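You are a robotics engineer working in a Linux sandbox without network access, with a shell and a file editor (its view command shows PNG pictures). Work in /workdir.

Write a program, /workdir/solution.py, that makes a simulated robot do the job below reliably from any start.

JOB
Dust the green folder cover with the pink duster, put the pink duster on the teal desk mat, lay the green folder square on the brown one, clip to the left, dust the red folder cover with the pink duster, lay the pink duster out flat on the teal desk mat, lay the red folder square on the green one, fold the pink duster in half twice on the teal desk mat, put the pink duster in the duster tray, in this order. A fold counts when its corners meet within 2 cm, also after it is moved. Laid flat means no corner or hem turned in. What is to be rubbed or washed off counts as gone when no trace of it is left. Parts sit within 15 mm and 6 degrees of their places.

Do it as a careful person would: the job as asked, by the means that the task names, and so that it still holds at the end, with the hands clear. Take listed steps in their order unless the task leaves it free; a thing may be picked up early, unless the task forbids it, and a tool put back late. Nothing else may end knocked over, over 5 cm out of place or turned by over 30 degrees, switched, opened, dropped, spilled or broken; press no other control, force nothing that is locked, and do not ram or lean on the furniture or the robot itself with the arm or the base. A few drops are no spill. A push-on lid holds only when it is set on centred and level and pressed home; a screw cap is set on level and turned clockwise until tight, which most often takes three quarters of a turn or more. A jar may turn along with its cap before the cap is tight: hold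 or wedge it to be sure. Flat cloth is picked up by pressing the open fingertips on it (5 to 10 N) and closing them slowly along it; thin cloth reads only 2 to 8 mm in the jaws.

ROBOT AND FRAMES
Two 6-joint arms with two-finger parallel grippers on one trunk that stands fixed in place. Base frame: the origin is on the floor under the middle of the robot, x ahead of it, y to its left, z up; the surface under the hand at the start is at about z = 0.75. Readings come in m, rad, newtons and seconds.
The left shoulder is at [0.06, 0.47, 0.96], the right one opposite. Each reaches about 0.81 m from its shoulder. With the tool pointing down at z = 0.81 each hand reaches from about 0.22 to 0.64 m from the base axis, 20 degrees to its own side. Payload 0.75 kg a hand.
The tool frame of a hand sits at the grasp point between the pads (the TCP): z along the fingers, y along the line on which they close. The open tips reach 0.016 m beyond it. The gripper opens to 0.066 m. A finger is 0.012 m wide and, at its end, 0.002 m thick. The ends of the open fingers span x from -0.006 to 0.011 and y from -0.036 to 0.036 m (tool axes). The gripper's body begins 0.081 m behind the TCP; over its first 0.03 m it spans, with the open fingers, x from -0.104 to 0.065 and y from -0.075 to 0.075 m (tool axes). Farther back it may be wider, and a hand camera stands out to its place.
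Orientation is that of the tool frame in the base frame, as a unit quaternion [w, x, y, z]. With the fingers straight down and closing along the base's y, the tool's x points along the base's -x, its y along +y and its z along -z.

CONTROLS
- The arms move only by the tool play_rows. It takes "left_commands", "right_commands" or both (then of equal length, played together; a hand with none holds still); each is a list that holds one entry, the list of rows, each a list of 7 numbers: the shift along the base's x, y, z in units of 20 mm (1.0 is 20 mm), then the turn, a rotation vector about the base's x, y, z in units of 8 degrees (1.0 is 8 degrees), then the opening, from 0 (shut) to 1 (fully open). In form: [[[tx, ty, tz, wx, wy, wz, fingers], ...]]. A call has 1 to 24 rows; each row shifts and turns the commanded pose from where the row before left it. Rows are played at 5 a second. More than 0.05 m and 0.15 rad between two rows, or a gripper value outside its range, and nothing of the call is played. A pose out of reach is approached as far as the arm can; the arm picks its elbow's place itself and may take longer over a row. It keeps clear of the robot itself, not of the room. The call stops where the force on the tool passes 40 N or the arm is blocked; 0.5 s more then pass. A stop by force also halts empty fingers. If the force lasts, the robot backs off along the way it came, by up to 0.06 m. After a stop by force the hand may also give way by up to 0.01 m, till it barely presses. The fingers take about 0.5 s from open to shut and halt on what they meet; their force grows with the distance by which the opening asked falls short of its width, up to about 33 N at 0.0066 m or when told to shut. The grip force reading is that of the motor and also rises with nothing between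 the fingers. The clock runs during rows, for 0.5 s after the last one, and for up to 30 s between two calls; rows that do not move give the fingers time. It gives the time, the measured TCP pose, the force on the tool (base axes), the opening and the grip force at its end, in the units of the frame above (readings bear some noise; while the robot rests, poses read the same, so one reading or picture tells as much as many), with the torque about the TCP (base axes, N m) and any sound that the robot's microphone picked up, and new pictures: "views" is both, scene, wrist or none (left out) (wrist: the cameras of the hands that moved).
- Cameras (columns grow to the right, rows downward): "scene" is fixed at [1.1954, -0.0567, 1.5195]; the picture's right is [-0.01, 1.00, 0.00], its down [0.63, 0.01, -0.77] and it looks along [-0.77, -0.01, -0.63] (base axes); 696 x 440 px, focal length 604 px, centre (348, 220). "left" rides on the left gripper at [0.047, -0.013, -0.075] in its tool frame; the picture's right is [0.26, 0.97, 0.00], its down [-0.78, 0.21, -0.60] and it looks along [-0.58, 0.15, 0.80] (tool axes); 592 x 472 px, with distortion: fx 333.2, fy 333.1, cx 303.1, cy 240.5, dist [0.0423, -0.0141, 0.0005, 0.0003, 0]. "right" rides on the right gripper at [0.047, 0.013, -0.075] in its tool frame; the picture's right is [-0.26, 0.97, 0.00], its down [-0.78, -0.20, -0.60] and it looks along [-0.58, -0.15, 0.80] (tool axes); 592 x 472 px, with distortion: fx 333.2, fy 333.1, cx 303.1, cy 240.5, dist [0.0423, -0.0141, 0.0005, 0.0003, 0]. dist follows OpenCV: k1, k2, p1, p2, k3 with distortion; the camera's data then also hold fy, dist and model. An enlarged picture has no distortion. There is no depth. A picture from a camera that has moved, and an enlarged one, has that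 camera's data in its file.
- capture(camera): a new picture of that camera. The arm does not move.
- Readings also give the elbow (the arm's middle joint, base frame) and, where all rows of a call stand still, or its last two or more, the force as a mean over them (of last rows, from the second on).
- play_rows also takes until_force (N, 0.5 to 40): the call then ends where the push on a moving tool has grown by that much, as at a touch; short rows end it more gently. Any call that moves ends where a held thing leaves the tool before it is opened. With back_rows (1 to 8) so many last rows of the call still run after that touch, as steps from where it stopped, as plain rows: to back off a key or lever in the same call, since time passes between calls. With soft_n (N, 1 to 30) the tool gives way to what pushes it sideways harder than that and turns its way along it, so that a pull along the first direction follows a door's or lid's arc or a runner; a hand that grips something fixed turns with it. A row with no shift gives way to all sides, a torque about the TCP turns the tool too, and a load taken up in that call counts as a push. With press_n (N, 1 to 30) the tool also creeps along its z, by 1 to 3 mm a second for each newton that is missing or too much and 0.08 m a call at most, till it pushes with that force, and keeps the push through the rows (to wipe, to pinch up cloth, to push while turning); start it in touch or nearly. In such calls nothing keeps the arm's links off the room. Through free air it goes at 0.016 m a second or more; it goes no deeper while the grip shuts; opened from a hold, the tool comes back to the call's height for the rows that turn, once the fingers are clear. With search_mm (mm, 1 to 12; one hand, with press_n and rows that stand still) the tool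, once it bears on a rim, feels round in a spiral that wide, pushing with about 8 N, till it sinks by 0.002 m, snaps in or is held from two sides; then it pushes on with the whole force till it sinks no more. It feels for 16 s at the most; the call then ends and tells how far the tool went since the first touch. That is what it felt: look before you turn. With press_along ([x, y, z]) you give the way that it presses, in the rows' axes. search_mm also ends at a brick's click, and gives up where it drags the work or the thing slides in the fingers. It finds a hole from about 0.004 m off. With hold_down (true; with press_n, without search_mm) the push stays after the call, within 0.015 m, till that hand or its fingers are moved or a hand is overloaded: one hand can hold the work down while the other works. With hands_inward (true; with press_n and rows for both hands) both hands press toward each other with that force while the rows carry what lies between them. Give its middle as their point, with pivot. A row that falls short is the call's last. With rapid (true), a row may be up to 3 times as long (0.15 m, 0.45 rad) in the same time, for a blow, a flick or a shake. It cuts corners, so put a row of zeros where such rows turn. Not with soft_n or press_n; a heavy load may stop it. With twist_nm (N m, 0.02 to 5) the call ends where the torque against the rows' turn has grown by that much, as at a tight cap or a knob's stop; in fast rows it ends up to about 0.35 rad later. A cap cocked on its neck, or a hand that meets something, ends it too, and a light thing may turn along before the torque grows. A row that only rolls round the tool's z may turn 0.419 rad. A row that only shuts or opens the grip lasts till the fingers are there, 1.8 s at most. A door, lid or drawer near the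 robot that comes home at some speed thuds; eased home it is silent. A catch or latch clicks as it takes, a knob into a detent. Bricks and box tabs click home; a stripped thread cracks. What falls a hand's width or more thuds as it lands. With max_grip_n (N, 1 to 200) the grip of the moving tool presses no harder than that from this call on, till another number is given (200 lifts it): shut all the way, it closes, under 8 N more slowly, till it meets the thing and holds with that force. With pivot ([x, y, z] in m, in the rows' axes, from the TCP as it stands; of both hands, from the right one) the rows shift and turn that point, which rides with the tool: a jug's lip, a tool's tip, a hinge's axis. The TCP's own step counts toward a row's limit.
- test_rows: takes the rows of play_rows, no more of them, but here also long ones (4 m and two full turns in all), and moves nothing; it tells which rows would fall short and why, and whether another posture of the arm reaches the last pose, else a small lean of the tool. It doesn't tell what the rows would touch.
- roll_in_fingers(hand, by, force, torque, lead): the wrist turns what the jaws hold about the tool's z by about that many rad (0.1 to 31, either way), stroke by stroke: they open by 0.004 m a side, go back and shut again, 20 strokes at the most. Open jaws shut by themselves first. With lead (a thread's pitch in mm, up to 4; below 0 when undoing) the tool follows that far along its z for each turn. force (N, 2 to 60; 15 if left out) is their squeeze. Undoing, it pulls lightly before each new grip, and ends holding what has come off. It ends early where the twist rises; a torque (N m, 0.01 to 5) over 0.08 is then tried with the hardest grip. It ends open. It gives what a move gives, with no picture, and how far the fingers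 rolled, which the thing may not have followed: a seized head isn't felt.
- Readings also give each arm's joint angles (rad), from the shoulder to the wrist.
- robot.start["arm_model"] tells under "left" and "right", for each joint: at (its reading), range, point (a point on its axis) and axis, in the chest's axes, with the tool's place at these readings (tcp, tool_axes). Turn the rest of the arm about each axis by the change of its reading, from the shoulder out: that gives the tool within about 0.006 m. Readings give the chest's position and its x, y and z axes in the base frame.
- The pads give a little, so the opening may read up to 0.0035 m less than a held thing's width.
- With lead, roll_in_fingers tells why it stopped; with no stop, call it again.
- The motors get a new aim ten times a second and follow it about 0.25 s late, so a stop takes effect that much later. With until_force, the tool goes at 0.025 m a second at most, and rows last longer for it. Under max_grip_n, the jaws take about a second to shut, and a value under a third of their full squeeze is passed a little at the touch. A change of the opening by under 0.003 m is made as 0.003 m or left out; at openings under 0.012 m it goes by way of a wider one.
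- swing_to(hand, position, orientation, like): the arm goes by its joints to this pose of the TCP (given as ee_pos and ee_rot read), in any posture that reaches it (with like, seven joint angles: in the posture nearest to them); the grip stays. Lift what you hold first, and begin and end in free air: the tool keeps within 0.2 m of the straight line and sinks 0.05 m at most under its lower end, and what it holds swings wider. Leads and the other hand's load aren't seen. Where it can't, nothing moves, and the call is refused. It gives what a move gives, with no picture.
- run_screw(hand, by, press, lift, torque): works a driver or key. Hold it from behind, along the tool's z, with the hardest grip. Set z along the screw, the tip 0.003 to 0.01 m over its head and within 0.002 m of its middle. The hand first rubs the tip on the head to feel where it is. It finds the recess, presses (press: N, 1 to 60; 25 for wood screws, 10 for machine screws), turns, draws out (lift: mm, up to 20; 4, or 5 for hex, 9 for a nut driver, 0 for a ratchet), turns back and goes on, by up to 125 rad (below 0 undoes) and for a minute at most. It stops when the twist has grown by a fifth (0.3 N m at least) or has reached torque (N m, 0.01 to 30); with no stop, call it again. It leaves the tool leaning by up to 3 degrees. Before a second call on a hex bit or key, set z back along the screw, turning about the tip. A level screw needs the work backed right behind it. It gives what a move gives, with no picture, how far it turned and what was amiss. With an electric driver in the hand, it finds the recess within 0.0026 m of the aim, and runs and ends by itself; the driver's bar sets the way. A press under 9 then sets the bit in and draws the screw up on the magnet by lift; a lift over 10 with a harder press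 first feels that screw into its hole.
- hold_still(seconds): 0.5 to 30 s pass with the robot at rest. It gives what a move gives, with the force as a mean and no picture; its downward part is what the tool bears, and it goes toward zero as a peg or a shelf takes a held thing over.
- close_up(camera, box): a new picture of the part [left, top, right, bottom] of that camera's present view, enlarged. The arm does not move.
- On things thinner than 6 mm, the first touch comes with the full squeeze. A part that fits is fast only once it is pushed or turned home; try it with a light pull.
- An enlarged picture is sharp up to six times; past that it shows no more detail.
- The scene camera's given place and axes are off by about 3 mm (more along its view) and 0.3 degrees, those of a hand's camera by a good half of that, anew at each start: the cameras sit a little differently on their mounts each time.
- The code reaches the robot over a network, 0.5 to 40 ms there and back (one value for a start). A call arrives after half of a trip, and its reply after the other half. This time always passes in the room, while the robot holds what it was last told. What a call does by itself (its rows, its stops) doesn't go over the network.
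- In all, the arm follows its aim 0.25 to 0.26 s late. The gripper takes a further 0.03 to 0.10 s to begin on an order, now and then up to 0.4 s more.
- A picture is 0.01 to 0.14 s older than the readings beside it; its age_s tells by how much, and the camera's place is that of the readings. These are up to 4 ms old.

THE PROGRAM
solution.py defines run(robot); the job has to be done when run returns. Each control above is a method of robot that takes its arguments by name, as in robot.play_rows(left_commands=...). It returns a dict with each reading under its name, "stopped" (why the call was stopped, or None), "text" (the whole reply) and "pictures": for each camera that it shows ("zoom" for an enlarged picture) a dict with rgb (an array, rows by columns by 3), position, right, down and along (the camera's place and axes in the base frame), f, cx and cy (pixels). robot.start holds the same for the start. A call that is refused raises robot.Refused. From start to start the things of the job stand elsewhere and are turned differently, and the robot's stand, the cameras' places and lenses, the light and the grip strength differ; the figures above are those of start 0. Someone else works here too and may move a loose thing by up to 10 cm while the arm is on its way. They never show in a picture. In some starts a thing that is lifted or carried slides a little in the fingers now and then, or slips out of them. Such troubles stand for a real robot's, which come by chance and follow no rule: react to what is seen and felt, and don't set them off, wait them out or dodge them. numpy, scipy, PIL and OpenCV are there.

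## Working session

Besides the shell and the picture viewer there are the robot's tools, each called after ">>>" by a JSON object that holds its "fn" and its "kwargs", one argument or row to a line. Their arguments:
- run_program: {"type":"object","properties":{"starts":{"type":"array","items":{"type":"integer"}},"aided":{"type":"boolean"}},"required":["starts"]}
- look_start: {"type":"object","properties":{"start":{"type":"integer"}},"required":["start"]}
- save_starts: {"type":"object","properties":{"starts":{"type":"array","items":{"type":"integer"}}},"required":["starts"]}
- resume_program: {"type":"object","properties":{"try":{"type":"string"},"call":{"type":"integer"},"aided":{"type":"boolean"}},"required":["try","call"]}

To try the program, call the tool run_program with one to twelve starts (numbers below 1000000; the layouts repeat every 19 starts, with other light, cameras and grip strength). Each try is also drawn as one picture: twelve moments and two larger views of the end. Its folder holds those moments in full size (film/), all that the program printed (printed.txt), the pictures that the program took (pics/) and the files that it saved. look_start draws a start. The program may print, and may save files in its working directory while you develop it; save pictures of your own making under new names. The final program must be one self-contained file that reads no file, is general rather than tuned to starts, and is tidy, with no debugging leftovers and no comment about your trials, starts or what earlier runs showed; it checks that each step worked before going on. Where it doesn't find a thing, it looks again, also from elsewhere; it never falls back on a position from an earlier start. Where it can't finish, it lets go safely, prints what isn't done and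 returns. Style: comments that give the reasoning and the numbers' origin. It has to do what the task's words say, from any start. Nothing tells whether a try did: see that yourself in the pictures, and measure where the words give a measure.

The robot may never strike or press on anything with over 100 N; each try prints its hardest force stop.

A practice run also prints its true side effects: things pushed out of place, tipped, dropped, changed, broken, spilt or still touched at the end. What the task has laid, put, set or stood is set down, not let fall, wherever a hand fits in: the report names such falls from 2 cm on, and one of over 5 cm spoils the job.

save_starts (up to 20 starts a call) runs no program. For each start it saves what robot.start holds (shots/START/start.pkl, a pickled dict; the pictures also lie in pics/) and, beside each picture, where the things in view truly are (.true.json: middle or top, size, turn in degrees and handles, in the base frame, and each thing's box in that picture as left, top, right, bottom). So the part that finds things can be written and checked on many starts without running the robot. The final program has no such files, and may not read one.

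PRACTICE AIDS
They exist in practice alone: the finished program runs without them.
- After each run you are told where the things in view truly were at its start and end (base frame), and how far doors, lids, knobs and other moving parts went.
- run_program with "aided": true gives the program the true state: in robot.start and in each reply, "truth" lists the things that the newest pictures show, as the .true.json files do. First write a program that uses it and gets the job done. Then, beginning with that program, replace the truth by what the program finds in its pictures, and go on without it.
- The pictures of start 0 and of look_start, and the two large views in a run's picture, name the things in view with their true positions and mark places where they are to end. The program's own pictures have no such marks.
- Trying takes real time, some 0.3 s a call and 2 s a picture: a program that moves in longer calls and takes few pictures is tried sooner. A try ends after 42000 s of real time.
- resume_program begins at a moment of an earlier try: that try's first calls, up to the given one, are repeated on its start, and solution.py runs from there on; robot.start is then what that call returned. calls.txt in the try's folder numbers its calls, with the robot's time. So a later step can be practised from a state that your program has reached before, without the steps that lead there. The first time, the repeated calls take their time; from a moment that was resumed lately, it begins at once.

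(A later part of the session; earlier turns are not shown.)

```bash
cd /workdir && sed -n 1,470p dev/m_job.py
```

```text
# ----------------------------------------------------------------------------- the desk

DUSTER_LENGTH, DUSTER_WIDTH = 0.270, 0.297      # along and across its stripes
SHAPES = {"teal": (MAT_SIZE, MAT_OUTLINE, 0.004), "pale": (TRAY_SIZE, TRAY_OUTLINE, 0.035)}
NAMES = {"teal": "desk mat", "pale": "tray"}
# The cover, which ends 22 mm short of the spine, as 10 by 6 patches of about 35 mm.
PATCHES = np.array([(u, v) for u in np.linspace(-0.164, 0.164, 10) for v in np.linspace(-0.093, 0.0775, 6)])


def level(v):
    return unit(v * vec(1, 1, 0))


def azimuth(v):
    return np.degrees(np.arctan2(v[1], v[0]))


def park(*hands):
    """Take empty hands up and back to their waiting places."""
    paths = [hand.path() for hand in hands]
    for path in paths:
        path.to(at_height(path.tip, max(path.tip[2], 0.90)))
        path.to(vec(np.clip(path.tip[0] - 0.08, 0.24, 0.40), (path.tip[1] + path.hand.park[1]) / 2, 1.0))
        path.to(path.hand.park, path.hand.park_rot, JAW)
    play(*paths)
    for hand in hands:
        hand.settle()


def locate(view, colour, height, near=None, tilt_doubt=1e-4):
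    """Pose of a rigid thing in one picture and the share of its outline that is seen.
    It is sought at the place given, or else all over the desk."""
    size, shape, thickness = SHAPES.get(colour, (FOLDER_SIZE, FOLDER_OUTLINE, FOLDER_THICKNESS))
    image = without_fingers(likeness(view, colour), view.hand)
    if near is None:
        pose, _ = search_pose(view, image, height, size, shape, thickness)
    else:
        pose, _ = fit_pose(view, image, Pose(*near.middle[:2], height, near.yaw), shape, thickness)
    if colour == "pale":
        image, thickness = lit_face(view, image, pose, size), 0.0
    elif colour != "teal":
        # A folder shows the edge of its top, except at the spine, which is coloured down to its foot.
        image, thickness = np.where(spine_zone(view, pose), image, lit_face(view, image, pose, size)), thickness * (shape[1][:, 1:2] > 0.9)
    pose, share = refine_pose(view, image, pose, shape, thickness, tilt_doubt)
    # Beyond the arms' reach there are other things of like colours.
    return pose, share * (pose.middle[0] < 0.70)


class Desk:
    """Finds the things of the job, with the scene camera and from the hands."""

    def __init__(self, robot, left, right):
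        self.robot, self.left, self.right = robot, left, right
        self.gain, self.whole, self.mat = 1.0, View(robot.start["pictures"]["scene"]), None

    def look(self):
        return View(self.robot.capture(camera="scene")["pictures"]["scene"], self.gain)

    def look_at(self, pose, half=0.22):
        box = self.whole.box([pose.at(u, v) for u in (-half, half) for v in (-half, half)])
        return View(self.robot.close_up(camera="scene", box=box)["pictures"]["zoom"], self.gain)

    def from_scene(self, colour, height, near):
        pose, share = (near, 0.0) if near is None else locate(self.look_at(near), colour, height, near)
        if share < 0.75:
            found, _ = locate(self.look(), colour, height)
            pose, share = max(locate(self.look_at(found), colour, height, found), (pose, share), key=lambda entry: entry[1])
        return pose, share

    def from_hand(self, colour, height, near):
        """From this far behind and above, a folder lies clear of the fingers in the hand's picture. The hand's
        turn is some degrees off there, which the mat's outline in the same picture puts right."""
        hand, side = (self.left, 1) if near.middle[1] > 0.05 else (self.right, -1)
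        play(hand.path().to(vec(max(near.middle[0] - 0.22, 0.16), near.middle[1] - side * 0.09, 1.13), pointing(0, 5), JAW), views="wrist")
        view, tcp = hand.view(), hand.tcp
        park(hand)
        if self.mat and colour != "teal":
            rotation, shift, support = fit_camera(view, without_fingers(likeness(view, "teal"), hand.side), self.mat, tcp, (0.004, 0.06))
            view = view.corrected(rotation, tcp, shift) if support >= 20 else view
        return max((locate(view, colour, height, guess, 0.006) for guess in (near, None)), key=lambda entry: entry[1])

    def find(self, colour, height, near=None):
        """The pose of the thing of that colour whose top is at that height. Where the scene camera does not
        show it well, a free hand looks: first where the thing is expected, then all along the desk."""
        looks = [(self.from_scene, near, 0.6)]
        if not (self.left.holding or self.right.holding):
            places = [near] * (near is not None) + [Pose(0.47, y, height, 0) for y in (0.25, -0.12, -0.5)]
            looks += [(self.from_hand, place, 0.5) for place in places]
        for look, place, enough in looks + [(self.from_scene, near, 0.38)]:
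            pose, share = look(colour, height, place)
            note_find(self, look.__name__, colour, pose, share) #D
            if share > enough:
                return pose
        raise Failed(f"the {NAMES.get(colour, colour + ' folder')} was not found")

    def find_mat(self):
        first = self.mat is None
        self.mat = self.find("teal", MAT_TOP, self.mat)
        if first:
            self.gain = colour_gain(self.look_at(self.mat), self.mat)

    def has_moved(self, colour, pose):
        """Whether a thing, which a hand may now partly hide, has left the pose."""
        now, share = locate(self.look_at(pose), colour, pose.middle[2], pose)
        note("# moved?", colour, mm(now.middle - pose.middle), round(share, 2)) #D
        return share < 0.2 or np.linalg.norm(now.middle - pose.middle) > 0.008

    def follow(self, colour, pose, least=0.012):
        """The pose of a thing that is now partly covered: the one given, unless it is clearly seen
        at least that far from it."""
        if self.has_moved(colour, pose):
            now, share = self.from_scene(colour, pose.middle[2], pose)
            note_find(self, "follow", colour, now, share) #D
            if share > 0.33 and least < np.linalg.norm(now.middle - pose.middle) < 0.13:
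                return now
        return pose

    def protrusion(self, colour, pose):
        """Where a covered folder shows most beyond its outline at that pose: the point of its edge, the
        outward direction and how far. The brown one is judged by its spine alone, as wood is brown too."""
        view = self.look_at(pose)
        image, worst = likeness(view, colour), (pose.middle, pose.left, 0.0)
        stations, normals = silhouette(view, pose, outline(FOLDER_CORNERS, 0.04), 0.0)
        for outward in [pose.left] if colour == "brown" else [pose.left, -pose.left, pose.ahead, -pose.ahead]:
            points = stations[normals @ outward > 0.99]
            offsets, clarities = np.transpose([find_hem(view, image, point, outward, 0.06, FOLDER_THICKNESS) for point in points])
            offsets = offsets * (clarities > 0.35) * (offsets > 0)
            # Weighting by the offsets picks the middle of a shifted side, and the end of a turned one.
            weights = offsets / (offsets.sum() + 1e-9)
            if np.count_nonzero(offsets) > 1 and weights @ offsets > worst[2]:
                worst = weights @ (points + np.outer(offsets, outward)), outward, weights @ offsets
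        return worst

    def greyness(self, colour, cover):
        """For each patch of a cover, its weakest colour channel over its strongest; NaN where it is hidden.
        Dust adds 0.1 to 0.2, and the camera's grain up to 0.01."""
        view = self.look_at(cover)
        keep("cover", view, dict(cover=cover.__dict__)) #D
        spots = Plan(Pose(0, 0, 0, 0), -0.010, 0.0101, -0.010, 0.0101, 0.002).points.reshape(-1, 3)
        points = cover.middle + (np.c_[PATCHES, np.zeros(len(PATCHES))][:, None] + spots) @ cover.axes.T
        colours = np.array([np.median(view.sample(view.rgb[..., channel], points), axis=1) for channel in range(3)])
        seen = np.median(view.sample(likeness(view, colour), points), axis=1) > 0.3
        return np.where(seen, colours.min(0) / (colours.max(0) + 1e-6), np.nan)

    def duster_outline(self):
        """Corners of the duster's silhouette: near left, near right, far right, far left.
        Also the share of the area between them that the cloth fills."""
        mat = self.mat
        view = self.look_at(mat, 0.30)
        image, plan = likeness(view, "pale"), Plan(mat.moved(0, 0, z=CLOTH_TOP - MAT_TOP), -0.3, 0.3, -0.32, 0.32, 0.002)
        labels, count = ndimage.label(ndimage.binary_opening(view.sample(image, plan.points) > 0.5, iterations=2))
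        on_mat = (np.abs(plan.local[..., :2]) < vec(*MAT_SIZE) / 2).all(-1)
        weight = np.bincount(labels.ravel(), (np.nan_to_num(view.sample(likeness(view, "pink"), plan.points)) + on_mat).ravel())
        if not count or weight[1:].max() < 800:
            raise Failed("the duster is not on the mat")
        points = plan.points[labels == 1 + weight[1:].argmax()]
        angle = np.radians((cv2.minAreaRect(np.float32(points[:, :2]))[2] + 45) % 90 - 45)
        ahead, left = turn(Z, angle).T[:2]
        corners = []
        for u, v in ((-1, 1), (-1, -1), (1, -1), (1, 1)):
            rough = points[(points @ (u * ahead + v * left)).argmax()]
            fine = find_corner(view, image, rough, u * ahead, v * left, reach=0.015)
            corners.append(rough if fine is None else fine)
        corners = np.array(corners)
        return corners, len(points) * plan.cell**2 / (cv2.contourArea(np.float32(corners[:, :2])) + 1e-6)

    def strip_corner(self, guess, first, second):
        """A corner of the silhouette of the duster folded once, which is two layers high."""
        view = self.look_at(Pose(*guess, 0), 0.10)
        return find_corner(view, likeness(view, "pale"), at_height(guess, MAT_TOP + 0.012), first, second, 0.011)


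def shortfall(corners):
    """By how much the shortest side or diagonal falls short of that of the duster lying flat."""
    diagonal = np.hypot(DUSTER_LENGTH, DUSTER_WIDTH)
    flat = {(0, 1): DUSTER_WIDTH, (2, 3): DUSTER_WIDTH, (1, 2): DUSTER_LENGTH, (0, 3): DUSTER_LENGTH, (0, 2): diagonal, (1, 3): diagonal}
    return max(length - np.linalg.norm(corners[a] - corners[b]) for (a, b), length in flat.items())


# ----------------------------------------------------------------------------- the duster

INSET = 0.020                   # the corners are held this far in from the side hems
SPAN = DUSTER_WIDTH - 2 * INSET
BITE = 0.023                    # how much of a single hem goes into the jaws
GRIP_FORCE = 28
PRE = -0.011
D2, E2, LEAN2, FOLLOW2, TURN2, PRESS2 = 0.036, 0.065, 16, 1.8, 22, 7
D4, E4, LEAN4, FOLLOW4, PRESS4, DRAG_Z = 0.042, 0.065, 16, 1.4, 6, 0.83
AIM2 = 0.001, -0.002
NUDGE = 0.07, 0.03, 0.010
TURN4 = 16


class Bite:
    """A pinch at an edge of the duster: one finger stands on the mat outside the edge, the other on the
    cloth. Closing turns the edge up between the jaws, which then hold it by its faces."""

    def __init__(self, hand, edge, inward, yaw, depth, gap, lean):
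        self.hand, self.inward, self.opening, self.landed = hand, inward, depth + gap, None
        half_rise = self.opening / 2 * np.sin(np.radians(lean))
        self.tip = at_height(edge + inward * (depth - self.opening / 2), MAT_TOP + half_rise + 0.001)
        rot = pointing(yaw, lean, azimuth(inward))
        # Any further lean that the reach needs is about the closing line, so that both tips stay down.
        self.rot = hand.within_reach(self.tip + 0.02 * Z, rot, rot[:, 1], 0.013)
        if self.rot[2, 2] > -0.68:
            self.rot = hand.within_reach(self.tip, hand.within_reach(self.tip, rot, margin=-0.01), rot[:, 1], 0.01)


def hover(bites, back=0.0):
    paths = [b.hand.path().to(b.tip - back + vec(-0.02, 0, 0.19), b.rot, JAW).to(b.tip - back + 0.11 * Z, b.rot, step=0.025) for b in bites]
    play(*paths, views="wrist")


def pinch(bites, press, follow=0.0):
    """Carry out the bites and lift a little. follow is how far the hand is sent inward as it closes, in half
    openings: a little over 1, as the arm gives, keeps the inner finger still, so that it drags no layer along."""
    play(*[b.hand.path().to(b.tip + 0.05 * Z, b.rot, b.opening, step=0.025) for b in bites])
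    log("low", bites, wrist=True) #D
    steer(*[(b.hand, b.tip + 0.022 * Z, b.rot) for b in bites])
    steer(*[(b.hand, b.tip + 0.003 * Z, b.rot) for b in bites], step=0.008)
    for bite in bites:
        bite.landed = bite.hand.tip
    log("down", bites) #D
    paths = [b.hand.path().to(rows=4).by(b.inward * follow * b.opening / 2, grip=0, rows=4).to(rows=3) for b in bites]
    play(*paths, press_n=press, press_along=[0, 0, -1], max_grip_n=GRIP_FORCE)
    log("shut", bites) #D
    for bite in bites:
        # The push has left the aim about 8 mm under the tips, wherever it was before.
        bite.hand.aim = at_height(bite.hand.aim, bite.hand.tip[2] - 0.008)
    play(*[b.hand.path().to(b.hand.tip + 0.045 * Z + 0.012 * b.inward, step=0.015) for b in bites], views="wrist")
    log("lifted", bites) #D


def let_go(hands, outward, opening):
    """Open so that the inner finger stays put and the turned-up edge falls flat, then rise."""
    for hand in hands:
        hand.holding = False
    play(*[hand.path().by(outward * opening / 2, grip=opening, rows=4).by(0.09 * Z, step=0.025) for hand in hands])


def put_back(bites):
    steer(*[(b.hand, at_height(b.hand.tip - 0.012 * b.inward, b.tip[2] + 0.010), b.rot) for b in bites])
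    let_go([b.hand for b in bites], -bites[0].inward, bites[0].opening)
    park(*[b.hand for b in bites])


class Duster:
    """Everything that is done with the duster."""

    def __init__(self, desk):
        self.desk = desk
        self.left, self.right = self.hands = desk.left, desk.right
        self.held = {}          # for each hand on the hem, its orientation with the hem along y
        self.dusty = {}         # for each cover, its greyness before it was wiped
        self.packet = None      # the corner where the folded duster's hems meet, and the way from there to its fold

    def calibrate(self, hand, new_posture=False):
        """Correct the hand's readings by where its camera sees the mat's outline."""
        view = hand.view()
        doubt = (0.004, 0.06) if new_posture or not hand.calibrated else (0.002, 0.015)
        image = without_fingers(likeness(view, "teal"), hand.side)
        rotation, shift, support = fit_camera(view, image, self.desk.mat, hand.tcp, doubt)
        note("# cal", hand.side, support, mm(shift), np.degrees(Rotation.from_matrix(rotation).as_rotvec()).round(1)) #D
        if support >= 25:
            hand.correct(rotation, shift)
            if not hand.calibrated:
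                hand.calibrated, hand.gain = True, colour_gain(hand.view(), self.desk.mat)

    def corner_bites(self, corners, depth, lean):
        left = level(corners[0] - corners[1])
        ahead = np.cross(left, Z)
        return [Bite(hand, corner - side * INSET * left, ahead, azimuth(ahead) - side * 90, depth, 0.009, lean)
                for hand, corner, side in zip(self.hands, corners, (1, -1))]

    def corners_from_hands(self, guesses, reach):
        """The left and right near corners of the cloth on the mat, each as the hand over it sees it."""
        left = level(guesses[0] - guesses[1])
        views = [hand.view() for hand in self.hands]
        return [find_corner(view, likeness(view, "pale"), guess, -np.cross(left, Z), side * left, reach=reach)
                for view, guess, side in zip(views, guesses, (1, -1))]

    def take_near_corners(self):
        """Take the duster by its two near corners, one in each hand. Where it lies folded once, the hands
        lean less, so that the outer fingers pass over the lower layer and take the top one alone."""
        for attempt in range(6):
            self.desk.find_mat()
            corners, _ = self.desk.duster_outline()
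            note_corners("scene", corners, range(4)) #D
            doubled = max(np.linalg.norm(corners[:2] - corners[:1:-1], axis=1)) < 0.7 * DUSTER_LENGTH
            lean = 5 - attempt % 3 * 2 if doubled else 9
            hover(self.corner_bites(corners, BITE, lean))
            if self.desk.has_moved("teal", self.desk.mat) and attempt < 2:
                park(*self.hands)
                continue
            for hand in self.hands:
                self.calibrate(hand)
            seen = self.corners_from_hands(corners, 0.02)
            note_corners("wrist", seen, (0, 1)) #D
            if attempt < 2 and all(corner is None for corner in seen):
                park(*self.hands)
                continue
            near_left, near_right = (old if new is None else new for old, new in zip(corners, seen))
            near_left = near_left + doubled * PRE * level(near_left - near_right)
            bites = self.corner_bites([near_left, near_right], BITE + 0.002 * (attempt % 3), lean)
            pinch(bites, 6 + attempt / 2)
            if all(EMPTY < hand.width < (0.0036 if doubled else JAW) for hand in self.hands):
                for bite in bites:
                    bite.hand.holding = True
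                    self.held[bite.hand] = turn(Z, -np.radians(azimuth(bite.inward))) @ bite.rot
                return
            put_back(bites)
        raise Failed("the duster's corners could not be picked up")

    def hem_ends(self, hem):
        """The hands' places for the held hem to lie taut across that pose."""
        return [(hand, hem.at(0, side * (SPAN / 2 + 0.002), 0.003), hem.axes @ self.held[hand])
                for hand, side in zip(self.hands, (1, -1))]

    def lay_down(self):
        """The free hem lands first; the hands come back and down on an arc that keeps the cloth taut and
        drags it by 2 cm, so that no hem stays turned under."""
        mat = self.desk.mat
        ends, ahead, length = self.hem_ends(Pose(*mat.at(-0.145 + BITE, 0), mat.yaw)), mat.ahead, DUSTER_LENGTH - BITE
        travel(ends, [ahead * (length + 0.032) + Z * (length + 0.05)], 0.04)
        arc = [(1.0, 1.0), (0.46, 0.69), (0.18, 0.37), (0.04, 0.145)]
        travel(ends, [ahead * (length + 0.032) + Z * (length + 0.025)] + [ahead * (out * length + 0.012) + Z * up * length for out, up in arc])
        steer(*[(hand, tip + 0.008 * Z, rot) for hand, tip, rot in ends])
        let_go(self.hands, -ahead, BITE + 0.009)
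        park(*self.hands)

    def lay_by_corner(self, hand):
        """Lay down the duster that hangs from one hand only: drawn along the mat's diagonal, it opens out."""
        mat, side = self.desk.mat, 1 if hand is self.left else -1
        end, rot = mat.at(-0.145 + BITE, side * SPAN / 2), mat.axes @ self.held[hand]
        inward = level(mat.at(DUSTER_LENGTH, -side * DUSTER_WIDTH) - mat.middle)
        travel([(hand, end, rot)], [inward * out + Z * up for out, up in ((0.22, 0.38), (0.22, 0.32), (0.08, 0.20), (0.01, 0.08), (0.0, 0.03))], 0.03)
        steer((hand, end + 0.011 * Z, rot))
        let_go([hand], -mat.ahead, BITE + 0.009)
        park(hand)

    def set_down(self):
        """Lay the duster on the mat, by as many corners as are still in the fingers."""
        for hand in self.hands:
            hand.holding &= hand.width > EMPTY
        holders = [hand for hand in self.hands if hand.holding]
        if holders:
            play(*[hand.path().to(at_height(hand.aim, max(hand.aim[2], 0.95)), step=0.03) for hand in self.hands])
        if len(holders) == 2:
            self.lay_down()
        elif holders:
            park(*[hand for hand in self.hands if not hand.holding])
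            self.lay_by_corner(*holders)

    def lies_flat(self):
        corners, filled = self.desk.duster_outline()
        note_corners(f"laid short={shortfall(corners) * 1000:.0f} filled={filled:.2f}", corners, range(4)) #D
        # The least that can turn in, a corner's tip, shortens a diagonal by 19 mm.
        return shortfall(corners) < 0.014 and filled > 0.95

    def lay_flat(self):
        for _ in range(4):
            if not self.left.holding:
                self.take_near_corners()
            self.lay_down()
            if self.lies_flat():
                return
        raise Failed("the duster does not lie flat")

    # -- dusting

    # The fingertip keeps to this part of a cover, where the folder is supported and cannot tip.
    # The cloth under it cleans about 4 cm to each side, given some 7 cm of rubbing.
    WIPE_LOW, WIPE_HIGH = vec(-0.154, -0.081), vec(0.154, 0.077)

    def whole_cover(self):
        """Strokes over all of a cover: lanes, then round the rim, with a scrub at each corner."""
        (near, right), (far, left) = self.WIPE_LOW, self.WIPE_HIGH
        lanes = [[(near, v), (far, v)][::(-1) ** (i + 1)] for i, v in enumerate(np.linspace(left, right, 7))]
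        rim = [vec(near, right), vec(far, right), vec(far, left), vec(near, left), vec(near, right)]
        return lanes + [self.scrub(corner) for corner in rim]

    def scrub(self, spot):
        """Twice round a small square that holds the spot."""
        middle = np.clip(spot, self.WIPE_LOW + 0.02, self.WIPE_HIGH - 0.02)
        out = 0.02 * np.sign(middle)
        return [middle + out * signs for signs in [(1, 1), (-1, 1), (1, -1)] * 2 + [(1, 1)]]

    def hold_aside(self):
        """Hang the duster over the robot's stand, where it hides nothing from the scene camera."""
        travel([(hand, hand.aim, hand.aim_rot) for hand in self.hands], [0.10 * Z], 0.03)
        travel(self.hem_ends(Pose(0.38, 0, 1.12, 0)), [0 * Z, vec(-0.20, 0, 0.04)], 0.04)

    def rub_along(self, tips, step=MAX_SHIFT):
        """The left hand goes through these places. The right one keeps its corner, so that the duster can be
        spread again, and trails behind it, leaning away, with the hem as slack as its reach allows."""
        paths = [hand.path() for hand in self.hands]
        for tip in tips:
            home = at_height(SHOULDER[RIGHT] - tip, 0)
            trailing = tip + np.clip(np.linalg.norm(home) - 0.785, 0.212, 0.245) * unit(home) + 0.07 * Z
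            trailing[0] = max(trailing[0], 0.24)
            in_step((paths[0], tip, pointing(-90)), (paths[1], trailing, pointing(90, 35, 60)), step=step)
        play(*paths)

    def rub(self, cover, strokes, force, has_moved):
        """Carry out the strokes while the cover stays put; returns those that remain.
        The arm gives 1 mm for each newton, and its true height is some millimetres off, differently from
        place to place. So the push that is read after each stroke corrects the heights around its end.
        The joints' friction holds the hand up while it goes down or outward, and down while it comes back;
        it reads as 3, 1.5 and -4 N."""
        self.rub_along([cover.at(-0.10, 0.03, 0.26), cover.at(-0.10, 0.03, 0.20), cover.at(0, 0.03, 0.06), cover.at(0.03, 0.03, 0.025)], 0.04)
        if has_moved():
            return strokes
        here, corrections = vec(0.05, 0.03), []
        self.rub_along([cover.at(*here, -0.002)], 0.012)
        touch = np.clip(0.0009 * (self.left.force[2] - 3 - force), -0.006, 0.012)

        def height(spot):
            return touch + np.clip(sum(change * np.exp(-((spot - at)**2).sum() / 0.2**2) for at, change in corrections), -0.009, 0.006)

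        for index, stroke in enumerate(strokes):
            for _ in range(3):
                tips = []
                for there in np.array(stroke):
                    way = cover.at(*there) - cover.at(*here)
                    outward = level(cover.at(*here) - SHOULDER[LEFT]) @ way / (np.linalg.norm(way) + 1e-9)
                    tips += [cover.at(*spot, height(spot) - 0.002 * outward) for spot in (here, there)]
                    here = there
                self.rub_along(tips)
                push = self.left.force[2] + 1.25 - 2.75 * outward
                note("# push", index, round(push, 1), round(height(here) * 1000, 1)) #D
                corrections.append((here, np.clip(0.0005 * (push - force), -0.003, 0.003)))
                if push > 1.5:
                    break
            if has_moved():
                return strokes[index:]
        return []

    def wipe(self, colour, cover, strokes, force):
        """Carry out the strokes, wherever the cover is moved to meanwhile; returns where it then lies."""
        watchful = True
        for _ in range(5):
            strokes = self.rub(cover, strokes, force, lambda: watchful and self.desk.has_moved(colour, cover))
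            self.hold_aside()
            was, cover = cover, self.desk.find(colour, cover.middle[2], cover)
            log("wiped", at=cover) #D
            if not strokes:
                return cover
            # A false alarm comes of the arms hiding the cover from the camera, and would come again.
            watchful = np.linalg.norm(cover.middle - was.middle) > 0.005
        raise Failed(f"the {colour} folder does not stay put")

    def dust(self, colour, height):
        """Wipe all of the cover twice with 5 N, a third of what would drag the folder along. A patch is clean
        when it has lost its dust and another wipe takes nothing more off; the others are scrubbed, harder."""
        cover = self.desk.find(colour, height)
        if not self.left.holding:
            self.take_near_corners()
        self.hold_aside()
        cover = self.desk.find(colour, height, cover)
        dusty = self.dusty.setdefault(colour, self.desk.greyness(colour, cover))
        cover = self.wipe(colour, cover, self.whole_cover(), 5)
        grey, strokes = self.desk.greyness(colour, cover), self.whole_cover()
        for again in range(5):
            cover = self.wipe(colour, cover, strokes, 5 + 0.7 * again)
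            before, grey = grey, self.desk.greyness(colour, cover)
            note_dust(dusty, before, grey) #D
            # Under a glint the dust hardly shows; two scrubs that change nothing settle that.
            left_over = (before - grey > 0.015) | (dusty - grey < 0.05) & (again < 2)
```

```bash
cd /workdir && sed -n 470,960p dev/m_job.py
```

```text
            left_over = (before - grey > 0.015) | (dusty - grey < 0.05) & (again < 2)
            if not left_over.any():
                break
            strokes = [self.scrub(spot) for spot in PATCHES[left_over]]
        if np.mean(dusty - grey < 0.05) > 0.25:
            raise Failed(f"dust is left on the {colour} cover")

    # -- folding

    def first_fold(self):
        """Hang the duster from its near hem, lay its free half down going outward, and come back over it.
        Returns the near corners of the strip."""
        self.take_near_corners()
        # The right hand takes the strip's left end next. The farther left the mat lies,
        # the more that end is shifted and turned toward it.
        mat, length = self.desk.mat, DUSTER_LENGTH - BITE
        far = ramp(mat.middle[1], -0.19, -0.11)
        hem = Pose(*mat.at(-0.118 + 0.022 * far, np.clip(-0.16 - mat.middle[1], -0.03, 0.03) - 0.012 * far), mat.yaw + np.radians(18) * far)
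        ends = self.hem_ends(hem)

        def go(way, step=0.025, **options):
            travel(ends, [hem.ahead * out + Z * up for out, up in way], step, **options)

        travel([(hand, hand.aim, hand.aim_rot) for hand in self.hands], [0.10 * Z], 0.035)
        go([(0.02, length + 0.07), (-0.04, length + 0.06)], 0.035)
        go([(-0.04, length + 0.025), (0, length), (0.54 * length, 0.72 * length), (0.78 * length, 0.44 * length), (0.82 * length, 0.32 * length)])
        go([(0.55 * length, 0.4 * length), (BITE + 0.04, 0.075), (BITE + 0.008, 0.045)], views="wrist")
        guesses = [hem.at(-0.023, side * DUSTER_WIDTH / 2, CLOTH_TOP - MAT_TOP) for side in (1, -1)]
        corners = self.corners_from_hands(guesses, 0.035)
        note_corners("bottom", corners, (3, 2)) #D
        for k, (hand, side) in enumerate(zip(self.hands, (1, -1))):
            if corners[k] is None and corners[1 - k] is not None:
                # A hand that leans for reach may have its corner out of view, but sees the hem farther in.
                view, corner = hand.view(), corners[1 - k] + side * DUSTER_WIDTH * hem.left
                offset, clarity = find_hem(view, likeness(view, "pale"), corner - side * 0.05 * hem.left, -hem.ahead, 0.025, 0.006)
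                corners[k] = corner - hem.ahead * offset * (clarity > 0.35)
                note_corners("derived", corners, (3, 2), False) #D
        if any(corner is None for corner in corners) or abs(np.linalg.norm(corners[0] - corners[1]) - DUSTER_WIDTH) > 0.02:
            raise Failed("the duster's lower half does not lie flat")
        # The top layer comes to lie inside the second fold, which pushes its left end out by 19 mm
        # (pi times the cloth's thickness); so it is laid a little to the right.
        across = level(corners[0] - corners[1])
        middle = (corners[0] + corners[1]) / 2 + np.cross(across, Z) * (BITE - 0.011) + across * PRE
        goals = [(hand, at_height(middle + side * across * SPAN / 2, MAT_TOP + 0.013), rot) for (hand, _, rot), side in zip(ends, (1, -1))]
        steer(*[(hand, tip + 0.012 * Z, rot) for hand, tip, rot in goals])
        steer(*goals, step=0.008)
        log("placed", [Goal(*g[:2]) for g in goals]) #D
        let_go(self.hands, -hem.ahead, BITE + 0.009)
        log("fold1", wrist=self.hands) #D
        park(*self.hands)
        return corners

    def second_fold(self, corners):
        """Take the strip's left end, both layers, and lay it on the right end; corners are those of the lower layer.
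        Returns the place of the four corners and the direction from them to the new fold."""
        hand, across = self.right, level(corners[0] - corners[1])
        ahead = np.cross(across, Z)
        # The scene camera sees the right end some millimetres off, but tells well how far it moves from here on.
        before = self.desk.strip_corner(corners[1] + across * PRE / 2, -ahead, -across)
        note_corners("strip", [before, before], (1, 2)) #D
        if before is None:
            raise Failed("the folded duster is not where it was laid")
        bite = Bite(hand, corners[0] + ahead * E2, -across, azimuth(ahead), D2, 0.006, LEAN2)
        # The strip is dragged left, which straightens it and brings the fold within easy reach of the left hand.
        drag = max(min(-0.175, self.desk.mat.middle[1]) - corners[1][1], 0.03)
        halfway, rot = (turn(ahead, np.radians(LEAN2 + lean)) @ bite.rot for lean in (10, TURN2))
        # The hand's readings are off by up to 6 degrees more or less in the two postures. With cloth in the jaws
        # its camera sees too little, so it takes its bearings for laying down beforehand.
        over = at_height(corners[1] + across * (drag + 0.027), 0.895)
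        play(hand.path().to(over + 0.08 * across + 0.05 * Z, halfway, JAW).to(over, rot, step=0.025), views="wrist")
        self.calibrate(hand, True)
        log("rehearse", wrist=[hand]) #D
        tilt, shift = hand.tilt, hand.shift
        hover([bite], 0.04 * X)
        self.calibrate(hand, True)
        view = hand.view()
        offset, clarity = find_hem(view, likeness(view, "pale"), corners[0] + ahead * E2, across, 0.012, 0.006)
        note("# hem", round(offset * 1000, 1), round(clarity, 2)) #D
        log("look2", wrist=[hand]) #D
        bite = Bite(hand, corners[0] + ahead * E2 + across * offset * (clarity > 0.35), -across, azimuth(ahead), D2, 0.006, LEAN2)
        pinch([bite], PRESS2, FOLLOW2)
        # Two layers read 4 to 6.5 mm in the jaws, the top one alone 3.4 mm at most, and a doubled edge 9 mm.
        if not 0.0036 < hand.width < 0.0075:
            put_back([bite])
            raise Failed("the folded duster's end did not come up whole")
        hand.holding = True
        play(hand.path().to(bite.tip + across * (drag - 0.043) + 0.13 * Z, halfway, step=0.025))
        hand.correct(tilt @ hand.tilt.T, shift - hand.shift)
        moved = across * (drag - 0.006)
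        after = self.desk.strip_corner(before + moved, -ahead, -across)
        if after is not None:
            # Dragged lengthwise the strip keeps near its line; an edge far off that is the hand's, in front of it.
            off = at_height(after - before - moved, 0)
            moved = moved + off - ahead * (off @ ahead) * (abs(off @ ahead) > 0.018)
        corner = at_height(corners[1] + moved, MAT_TOP + 0.012)
        note_corners("dragged", [corner, corners[1] + across * drag], (2, 2)) #D
        # Let go, the hem that is turned up in the jaws falls outward, to 14 mm less than the bite's depth.
        off = bite.landed - bite.tip
        to_tip = ahead * (E2 + off @ ahead + AIM2[0]) + across * (D2 - off @ across - 0.014 + AIM2[1]) + 0.012 * Z
        # From a little nearer to the robot, the hand's camera sees the corner beside the cloth that hangs from it.
        back = ahead * min(0.02 + 0.06 * rot[:, 2] @ ahead, 0.035)
        travel([(hand, corner + to_tip, rot)], [across * 0.11 + 0.11 * Z, across * 0.02 + 0.07 * Z - back], views="wrist")
        view = hand.view()
        for outward, inset in ((-across, ahead * 0.025), (-ahead, across * 0.014)):
            offset, clarity = find_hem(view, likeness(view, "pale"), corner + inset, outward, 0.018, 0.011)
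            corner = corner + outward * offset * (clarity > 0.35)
            note("# hem2", round(offset * 1000, 1), round(clarity, 2)) #D
        log("over2", wrist=[hand]) #D
        note_corners("target", [corner, corner], (2, 1), False) #D
        end = corner + to_tip
        travel([(hand, end, rot)], [across * 0.022 + 0.036 * Z])
        steer((hand, end + 0.012 * Z, rot))
        steer((hand, end, rot), step=0.008)
        log("placed", [Goal(hand, end)]) #D
        let_go([hand], -across + 0.4 * Z, D2 + 0.012)
        self.even_up(corner, across)
        park(hand)
        log("fold2") #D
        return corner, across

    def look_at_packet(self, corner, across):
        """The outermost corner of the packet's hems as the right hand sees it, or None."""
        hand, ahead = self.right, np.cross(across, Z)
        play(hand.path().to(at_height(corner - 0.02 * ahead + 0.02 * across, 0.87), pointing(azimuth(ahead)), JAW), views="wrist")
        self.calibrate(hand, True)
        view = hand.view()
        seen = find_corner(view, likeness(view, "pale"), at_height(corner - 0.005 * across, MAT_TOP + 0.018), -ahead, -across, 0.0)
        inspect(self, hand, corner, across, seen) #D
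        return seen

    def nudge(self, corner, across, shift):
        """Draw the packet's top along by that much, with both open fingertips resting on it."""
        hand, ahead = self.right, np.cross(across, Z)
        rot = pointing(azimuth(ahead) + 90)
        start = at_height(corner + ahead * NUDGE[0] + across * NUDGE[1] - shift / 2, MAT_TOP + 0.024)
        play(hand.path().to(start + 0.05 * Z, rot, JAW, step=0.035))
        steer((hand, start + 0.012 * Z, rot))
        steer((hand, start - NUDGE[2] * Z, rot), step=0.008)
        end = hand.tip + shift
        for _ in range(2):
            steer((hand, at_height(end, hand.tip[2]), rot), step=0.004)
        log("nudging", [Goal(hand, end)]) #D
        play(hand.path().to(hand.tip + 0.03 * Z, step=0.01).by(0.05 * Z))

    def even_up(self, corner, across):
        self.look_at_packet(corner, across)

    def fold_twice(self):
        if not self.lies_flat():
            self.lay_flat()
        self.packet = self.second_fold(self.first_fold())

    def into_tray(self, near):
        """Take the packet by its fold and draw it over the tray's wall. It stays nearly flat all the way;
        hung up, its layers would fan out."""
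        corner, across = self.packet
        hand, ahead = self.left, np.cross(across, Z)
        tray = self.desk.find("pale", TRAY_TOP, near)
        fold = at_height(corner + ahead * E4 + across * 0.148, 0.768)
        for attempt in range(4):
            bite = Bite(hand, fold, -across, azimuth(ahead), D4, 0.008, LEAN4)
            # A hand that leans forward for reach keeps the fold in view by staying back as much.
            hover([bite], ahead * (0.015 + 0.10 * bite.rot[:, 2] @ ahead))
            self.calibrate(hand, True)
            view = hand.view()
            offset, clarity = find_hem(view, likeness(view, "pale"), fold, across, 0.03, 0.0)
            note("# spine", round(offset * 1000), round(clarity, 2)) #D
            log("spine", wrist=[hand]) #D
            if clarity < 0.35:
                raise Failed("the folded duster is not where it was laid")
            fold = fold + offset * across
            bite = Bite(hand, fold, -across, azimuth(ahead), D4, 0.008, LEAN4)
            pinch([bite], PRESS4, FOLLOW4)
            if hand.width > 0.006:
                break
            put_back([bite])
        else:
            raise Failed("the folded duster could not be picked up")
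        hand.holding = True
        tray = self.desk.follow("pale", tray)
        # The packet goes as straight as the tray's length allows.
        station = np.clip(tray.local(fold)[0], -0.04, 0.04)
        rot = turn(Z, tray.yaw - np.radians(azimuth(ahead))) @ bite.rot
        path = hand.path().to(at_height(hand.tip + 0.02 * across, DRAG_Z + 0.01), step=0.02)
        play(path.to(at_height(tray.at(station, -0.12), DRAG_Z), rot, step=0.025))
        log("wall", at=tray, cloth=True) #D
        note("# tray moved?", self.desk.has_moved("pale", tray)) #D
        # Drawn along the tray's floor with the hand low and leaning, the layers pull straight again.
        rot = turn(tray.ahead, -np.radians(TURN4)) @ rot
        path = hand.path().to(at_height(tray.at(station, -0.05), DRAG_Z - 0.010), step=0.015)
        play(path.to(at_height(tray.at(station, -0.005), 0.795), rot, step=0.012))
        log("in1", at=tray, cloth=True) #D
        for left in (0.015, 0.055):
            steer((hand, at_height(tray.at(station, left), TABLE_TOP + 0.026), rot), step=0.010)
        log("in", at=tray, cloth=True) #D
        let_go([hand], tray.left + 0.5 * Z, 0.030)
        log("let", at=tray, cloth=True, wrist=[hand]) #D
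        park(hand)
        log("end", at=tray, cloth=True) #D


# ----------------------------------------------------------------------------- the folders

SLOPE, CARRY_SLOPE, SKEW, FOLDER_BITE = np.radians(35), np.radians(20), np.radians(8), 0.038
OVERHANG = 0.056        # a folder is set down this far to the right, which leaves the lower finger 2 cm of room


def tab_grip(folder, share, station=-0.017):
    """Tip, orientation and snug opening of the right hand on a folder's tab. At share 0 the folder lies flat
    and the hand slopes, so that its body clears the desk. Toward share 1 the folder is raised about its
    spine and the hand flattens until the jaws lie along it. The hand is skewed a little for reach."""
    raised, slope = share * CARRY_SLOPE, SLOPE + share * (CARRY_SLOPE - SLOPE)
    spine = folder.at(station, FOLDER_SIZE[1] / 2, -FOLDER_THICKNESS)
    edge = spine + turn(folder.ahead, -raised) @ (Z * FOLDER_THICKNESS / 2 - folder.left * (FOLDER_SIZE[1] + TAB))
    wedge, sloped = FOLDER_BITE * np.tan(slope - raised), turn(folder.ahead, -slope)
    tip = edge + sloped @ (FOLDER_BITE * (folder.left + np.tan(SKEW) * folder.ahead) + Z * wedge / 2)
    return tip, sloped @ folder.axes @ turn(Z, -SKEW) @ pointing(0, 90, 90), FOLDER_THICKNESS + wedge


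def upper_side(rot):
    """The direction from the lower finger to the upper one."""
    return rot[:, 1] * np.sign(rot[2, 1])


def to_right(folder, distance):
    return Pose(*folder.at(0, -distance), folder.yaw)


def push(hand, point, direction, distance, rot, opening, covered=0.0):
    """Push a folder by that point of its top edge with the fingertips. They first feel how high its top is,
    or that of what covers it, so that they keep to the upper half of its edge and off what lies beneath."""
    top = point + direction * 0.07 + covered * Z
    play(hand.path().to(top + 0.11 * Z, rot, opening).to(top + 0.035 * Z, rot, step=0.025))
    steer((hand, top + 0.016 * Z, rot))
    steer((hand, top + 0.006 * Z, rot), step=0.008)
    feel_down(hand, 0.004, 3, 8)
    point = point + Z * (np.clip(hand.tip[2] - top[2], -0.007, 0.007) - 0.006)
    start = point - direction * 0.030
    play(hand.path().to(top + 0.04 * Z, step=0.025).to(at_height(start, top[2] + 0.034), step=0.025))
    steer((hand, start + 0.014 * Z, rot))
    steer((hand, start + 0.003 * Z + 0.008 * direction, rot), step=0.008)
    # The finger's side is 7 mm from its middle.
    steer((hand, point - direction * 0.011, rot), step=0.010)
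    if distance > 0.012:
        # Most of the way in one go: creeping along, a folder catches on the hinge seam of the one beneath.
        steer((hand, point + direction * (distance - 0.011), rot), step=0.025)
    steer((hand, point + direction * (distance - 0.007), rot), step=0.010)
    play(hand.path().by(-direction * 0.03 + 0.01 * Z, step=0.015).by(0.11 * Z))


class Folders:
    """Takes the folders off the tray and lays them on the stack."""

    def __init__(self, desk):
        self.desk, self.left, self.right = desk, desk.left, desk.right
        self.stack_top = self.tray = self.taken_from = None
        self.slid = {"green": 0.0, "red": 0.0}      # how far each has been pushed out already
        self.missed = {"green": 0, "red": 0}        # how often the jaws have not got it whole

    def push_spine(self, colour, folder, distance):
        """Push the folder to the right. The tray is light and may go along with the red folder, which lies
        right on it; so the right hand's lower fingertip then stands against the tray's wall."""
        _, rot, _ = tab_grip(folder, 0)
        pusher, hold_tray = pointing(np.degrees(folder.yaw) - 90), colour == "red"
        paths = [self.left.path().to(folder.at(-0.05, 0.15, 0.20), pusher, JAW)]
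        wall = folder.at(-0.05, self.slid[colour] - FOLDER_SIZE[1] / 2 - TAB, -FOLDER_THICKNESS - 0.025)
        block = wall - 0.005 * folder.left + upper_side(rot) * JAW / 2
        if hold_tray:
            paths.append(self.right.path().to(block - 0.09 * folder.left + 0.10 * Z, rot, JAW).to(block - 0.05 * folder.left + 0.015 * Z, rot, step=0.025))
        play(*paths)
        if self.desk.has_moved(colour, folder):
            raise Failed(f"the {colour} folder was moved")
        if hold_tray:
            steer((self.right, block - 0.025 * folder.left + 0.003 * Z, rot))
            steer((self.right, block, rot), step=0.008)
        push(self.left, folder.at(0, FOLDER_SIZE[1] / 2), -folder.left, distance, pusher, JAW)
        log("slid", at=folder) #D
        if hold_tray:
            play(self.right.path().by(-0.08 * folder.left + 0.008 * Z, step=0.015))
        park(self.left, self.right)

    def slide_out(self, colour, folder):
        """Slide the folder until a finger fits under its tab; returns where it then lies. At first the green
        one overhangs the red one by 28 mm, and the red one lies flush with the tray."""
        start, short = to_right(folder, -self.slid[colour]), 0.0
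        least = min((0.046 if colour == "red" else 0.032) + 0.008 * self.missed[colour], 0.062)
        # Far folders are slid farther, until the right hand reaches the tab, but not so far that they could tip.
        for goal in np.arange(least, 0.066, 0.004):
            tip, rot, _ = tab_grip(to_right(start, goal), 0)
            if spare_reach(tip - (TIP + HAND) * rot[:, 2] - SHOULDER[RIGHT]) > 0.004:
                break
        for _ in range(3):
            distance = goal - self.slid[colour]
            if distance < 0.007:
                break
            self.push_spine(colour, folder, distance + short)
            was, folder = folder, self.desk.find(colour, folder.middle[2], to_right(folder, distance))
            gained = np.clip(-was.local(folder.middle)[1], 0, distance + 0.03)
            self.slid[colour] += gained
            short = np.clip(short + distance - gained, 0, 0.010)
        return folder

    def pick(self, colour, folder):
        """Take the folder by its tab, deeper after each miss, and lift it."""
        hand, aim = self.right, to_right(folder, -0.005 * self.missed[colour])
        tip, rot, snug = tab_grip(aim, 0)
        back = -rot[:, 2]
        play(hand.path().to(tip + 0.10 * back + 0.07 * Z, rot, snug + 0.019).to(tip + 0.10 * back, rot, step=0.025))
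        if self.desk.has_moved(colour, folder):
            raise Failed(f"the {colour} folder was moved")
        steer((hand, tip + 0.06 * back, rot), step=0.015)
        steer((hand, tip + 0.02 * back, rot), step=0.012)
        steer((hand, tip, rot), step=0.010)
        log("tab", at=folder) #D
        path, lag = hand.path().to(grip=snug, rows=2), np.clip(hand.aim - hand.tip, -0.012, 0.012)
        for share in np.linspace(0, 1, 8)[1:]:
            tip, rot, snug = tab_grip(aim, share)
            path.to(tip + lag + 0.010 * Z, rot, snug - 0.004, step=0.015)
        self.taken_from = folder
        play(path.to(grip=0).to(rows=3), max_grip_n=200)
        log("raised", at=folder) #D
        if not 0.009 < hand.width < 0.020:
            self.missed[colour] += 1
            raise Failed(f"the {colour} folder is not in the jaws")
        hand.holding = True
        play(hand.path().by(0.055 * Z - 0.015 * folder.left, step=0.02))

    def carry_over(self, place):
        tip, rot, _ = tab_grip(place, 1)
        play(self.right.path().to(at_height(tip, max(self.right.aim[2], tip[2] + 0.08)), rot, step=0.03))
        log("carried", at=place) #D

    def put(self, place):
        """Set the spine down first, then lower the tab, which ends overhanging, with the lower finger free.
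        In this posture the hand may truly be 25 mm lower than it reads. So the jaws open wide enough for
        the lower finger to meet the desk before the upper one levers the folder up, and go down in steps."""
        hand = self.right
        tip, rot, _ = tab_grip(place, 1)
        steer((hand, tip + 0.04 * Z, rot), step=0.015)
        lag = np.clip(hand.aim - hand.tip, -0.012, 0.012)
        play(hand.path().to(tip + lag + 0.004 * Z, rot, step=0.008))
        hand.holding, self.taken_from = False, None
        path = hand.path()
        for share in np.linspace(1, 0, 8)[1:]:
            tip, rot, snug = tab_grip(place, share)
            more = 0.014 * (1 - share)
            path.to(tip + lag + upper_side(rot) * more / 2 + 0.010 * Z, rot, snug + 0.006 + more, step=0.012)
        play(path)
        feel_down(hand, 0.006, 6, 6.5)
        log("lowered", at=place) #D
        path = hand.path().to(at_height(hand.aim, hand.tip[2] + 0.007), rows=2)
        play(path.by(-0.07 * place.left, step=0.012).by(0.10 * Z - 0.015 * place.left))
        park(hand)

    def put_back(self):
        """Lay the folder in the jaws down where it was taken from."""
        place = self.taken_from
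        self.carry_over(place)
        self.put(place)

    def square(self, colour, onto):
        """Push the folder by its edges until it lies square on the top of the stack."""
        under = self.stack_top
        place = under.moved(0, 0, z=FOLDER_THICKNESS)
        folder = self.desk.find(colour, place.middle[2], to_right(place, OVERHANG))
        extra = {}      # for each way of pushing, by how much it has fallen short
        for attempt in range(14):
            log("square", at=place) #D
            ahead, left, _ = folder.local(place.middle)
            point, outward, dragged = self.desk.protrusion(onto, under)
            note("# protrudes", round(dragged * 1000), outward.round()) #D
            if dragged > 0.010 and attempt < 9:
                # It has taken the lower one along, which is pushed back.
                rot = pointing(np.degrees(under.yaw) + 90 * (abs(outward @ under.left) > 0.5))
                push(self.right, point, -outward, dragged, rot, 0.03, FOLDER_THICKNESS)
                folder = folder.moved(*(-outward * dragged)[:2])
                if outward @ under.left > 0.5 and left + dragged > 0.012:
                    # It has caught on the lower one's hinge seam, and needs a run-up to get over that.
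                    push(self.right, folder.at(0, FOLDER_SIZE[1] / 2), -folder.left, 0.025, rot, JAW)
                    folder = to_right(folder, 0.025)
                park(self.right)
                folder = self.desk.find(colour, place.middle[2], folder)
                continue
            twist = place.yaw - folder.yaw
            if np.hypot(ahead, left) > 0.13:
                raise Failed(f"the {colour} folder is not on the stack")
            # Well inside the 15 mm and 6 degrees allowed, which leaves room for the camera's error.
            slack = 1.0 if attempt < 4 else 1.6
            if np.hypot(ahead, left) < 0.006 * slack and abs(twist) < np.radians(2.4) * slack:
                return folder
            if abs(ahead) > abs(left) + 0.12 * abs(twist):
                way, direction = ("ahead", np.sign(ahead)), np.sign(ahead) * folder.ahead
                point, distance = folder.middle - direction * FOLDER_SIZE[0] / 2, abs(ahead)
                rot, opening = pointing(np.degrees(folder.yaw)), JAW
            else:
                # A push off the middle turns the folder; 0.027 m2 is its gyration about the pushed edge.
                # The step at the tab's end is avoided.
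                station = np.clip(0.027 * twist / (left or 1e-6), -0.14, 0.14)
                station = max(station, 0.016) if station > -0.004 else min(station, -0.024)
                distance = left + station * twist
                way, direction = ("left", np.sign(distance)), np.sign(distance) * folder.left
                tab = TAB if station < 0 < distance else 0.0
                point, distance = folder.at(station, 0) - direction * (FOLDER_SIZE[1] / 2 + tab), abs(distance)
                rot, opening = pointing(np.degrees(folder.yaw) + 90), 0.0
            push(self.right, point, direction, max(distance + extra.get(way, 0), 0.001), rot, opening)
            park(self.right)
            pushed, folder = folder.local(point), self.desk.find(colour, place.middle[2], folder.moved(*(direction * distance)[:2]))
            extra[way] = extra.get(way, 0) + np.clip(distance - (folder.at(*pushed) - point) @ direction, -0.005, 0.005)
        raise Failed(f"the {colour} folder does not lie square")

    def stack(self, colour, height, onto, onto_height):
        """Lay the folder on the top of the stack. Called again, it goes on from where the folder then is."""
        if self.stack_top is None:
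            self.stack_top = self.desk.find(onto, onto_height, self.desk.mat.moved(0, -0.335))
        folder = self.desk.find(colour, height)
        if np.linalg.norm((folder.middle - self.stack_top.middle)[:2]) > 0.15:
            if self.tray is None:
                self.tray = to_right(folder, -0.012)
            folder = self.slide_out(colour, folder)
            self.stack_top = self.desk.find(onto, onto_height, self.stack_top)
            self.pick(colour, folder)
            self.carry_over(self.beside_stack())
            # The carried folder hides and shades much of the stack, so only a large move is believed.
            self.stack_top = self.desk.follow(onto, self.stack_top, 0.025)
            self.put(self.beside_stack())
        # The bottom of the stack may stay where it is now; a folder that has shifted on it is pushed back.
        self.stack_top = self.desk.follow(onto, self.stack_top, 0.008 if onto == "brown" else 0.030)
        self.stack_top = self.square(colour, onto)

    def beside_stack(self):
        return to_right(self.stack_top.moved(0, 0, z=FOLDER_THICKNESS), OVERHANG)


# ----------------------------------------------------------------------------- the job

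# The tops of the folders: brown on another one, red on the tray, and green on red.
BROWN_TOP, RED_TOP, GREEN_TOP = TABLE_TOP + 2 * FOLDER_THICKNESS, TRAY_TOP + FOLDER_THICKNESS, TRAY_TOP + 2 * FOLDER_THICKNESS


def let_go_safely(duster, folders):
    """After a step has gone wrong: set down what is held and take the hands clear."""
    if folders.taken_from is not None and duster.right.width > 0.009 and duster.right.holding:
        folders.put_back()
    folders.taken_from = None
    duster.set_down()
    for hand in duster.hands:
        # A sloping hand may have a finger under a folder, so it draws back before it rises.
        sloping = hand.rot[2, 2] > -0.65
        path = hand.path().to(hand.tip + 0.006 * Z, grip=max(hand.grip, 0.05 if sloping else 0.03), rows=3)
        play(path.by(-0.07 * level(hand.rot[:, 2]) if sloping else 0.05 * Z, step=0.015))
    park(*duster.hands)


def run(robot):
    desk = Desk(robot, Hand(robot, LEFT), Hand(robot, RIGHT))
    duster, folders = Duster(desk), Folders(desk)
    G["job"] = duster #D
    steps = {
        "clear the view": lambda: park(*duster.hands),
        "find the desk mat": desk.find_mat,
        "dust the green cover": lambda: duster.dust("green", GREEN_TOP),
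        "put the duster on the mat": duster.lay_flat,
        "lay the green folder on the brown one": lambda: folders.stack("green", GREEN_TOP, "brown", BROWN_TOP),
        "dust the red cover": lambda: duster.dust("red", RED_TOP),
        "lay the duster out flat": duster.lay_flat,
        "lay the red folder on the green one": lambda: folders.stack("red", RED_TOP, "green", BROWN_TOP + FOLDER_THICKNESS),
        "fold the duster twice": duster.fold_twice,
        "put the duster in the tray": lambda: duster.into_tray(folders.tray),
    }
    steps = choose(steps, duster, folders) #D
    for index, (name, step) in enumerate(steps.items()):
        for _ in range(4):
            note("###", name) #D
            try:
                step()
                break
            except (Failed, robot.Refused) as trouble:
                note(traceback.format_exc()) #D
                print(f"Could not {name}: {trouble}")
            for _ in range(3):
                try:
                    let_go_safely(duster, folders)
                    break
                except (Failed, robot.Refused) as trouble:
                    print(f"While taking the hands clear: {trouble}")
        else:
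            print("Not done: " + "; ".join(list(steps)[index:]) + ".")
            return
    print("Done.")
```

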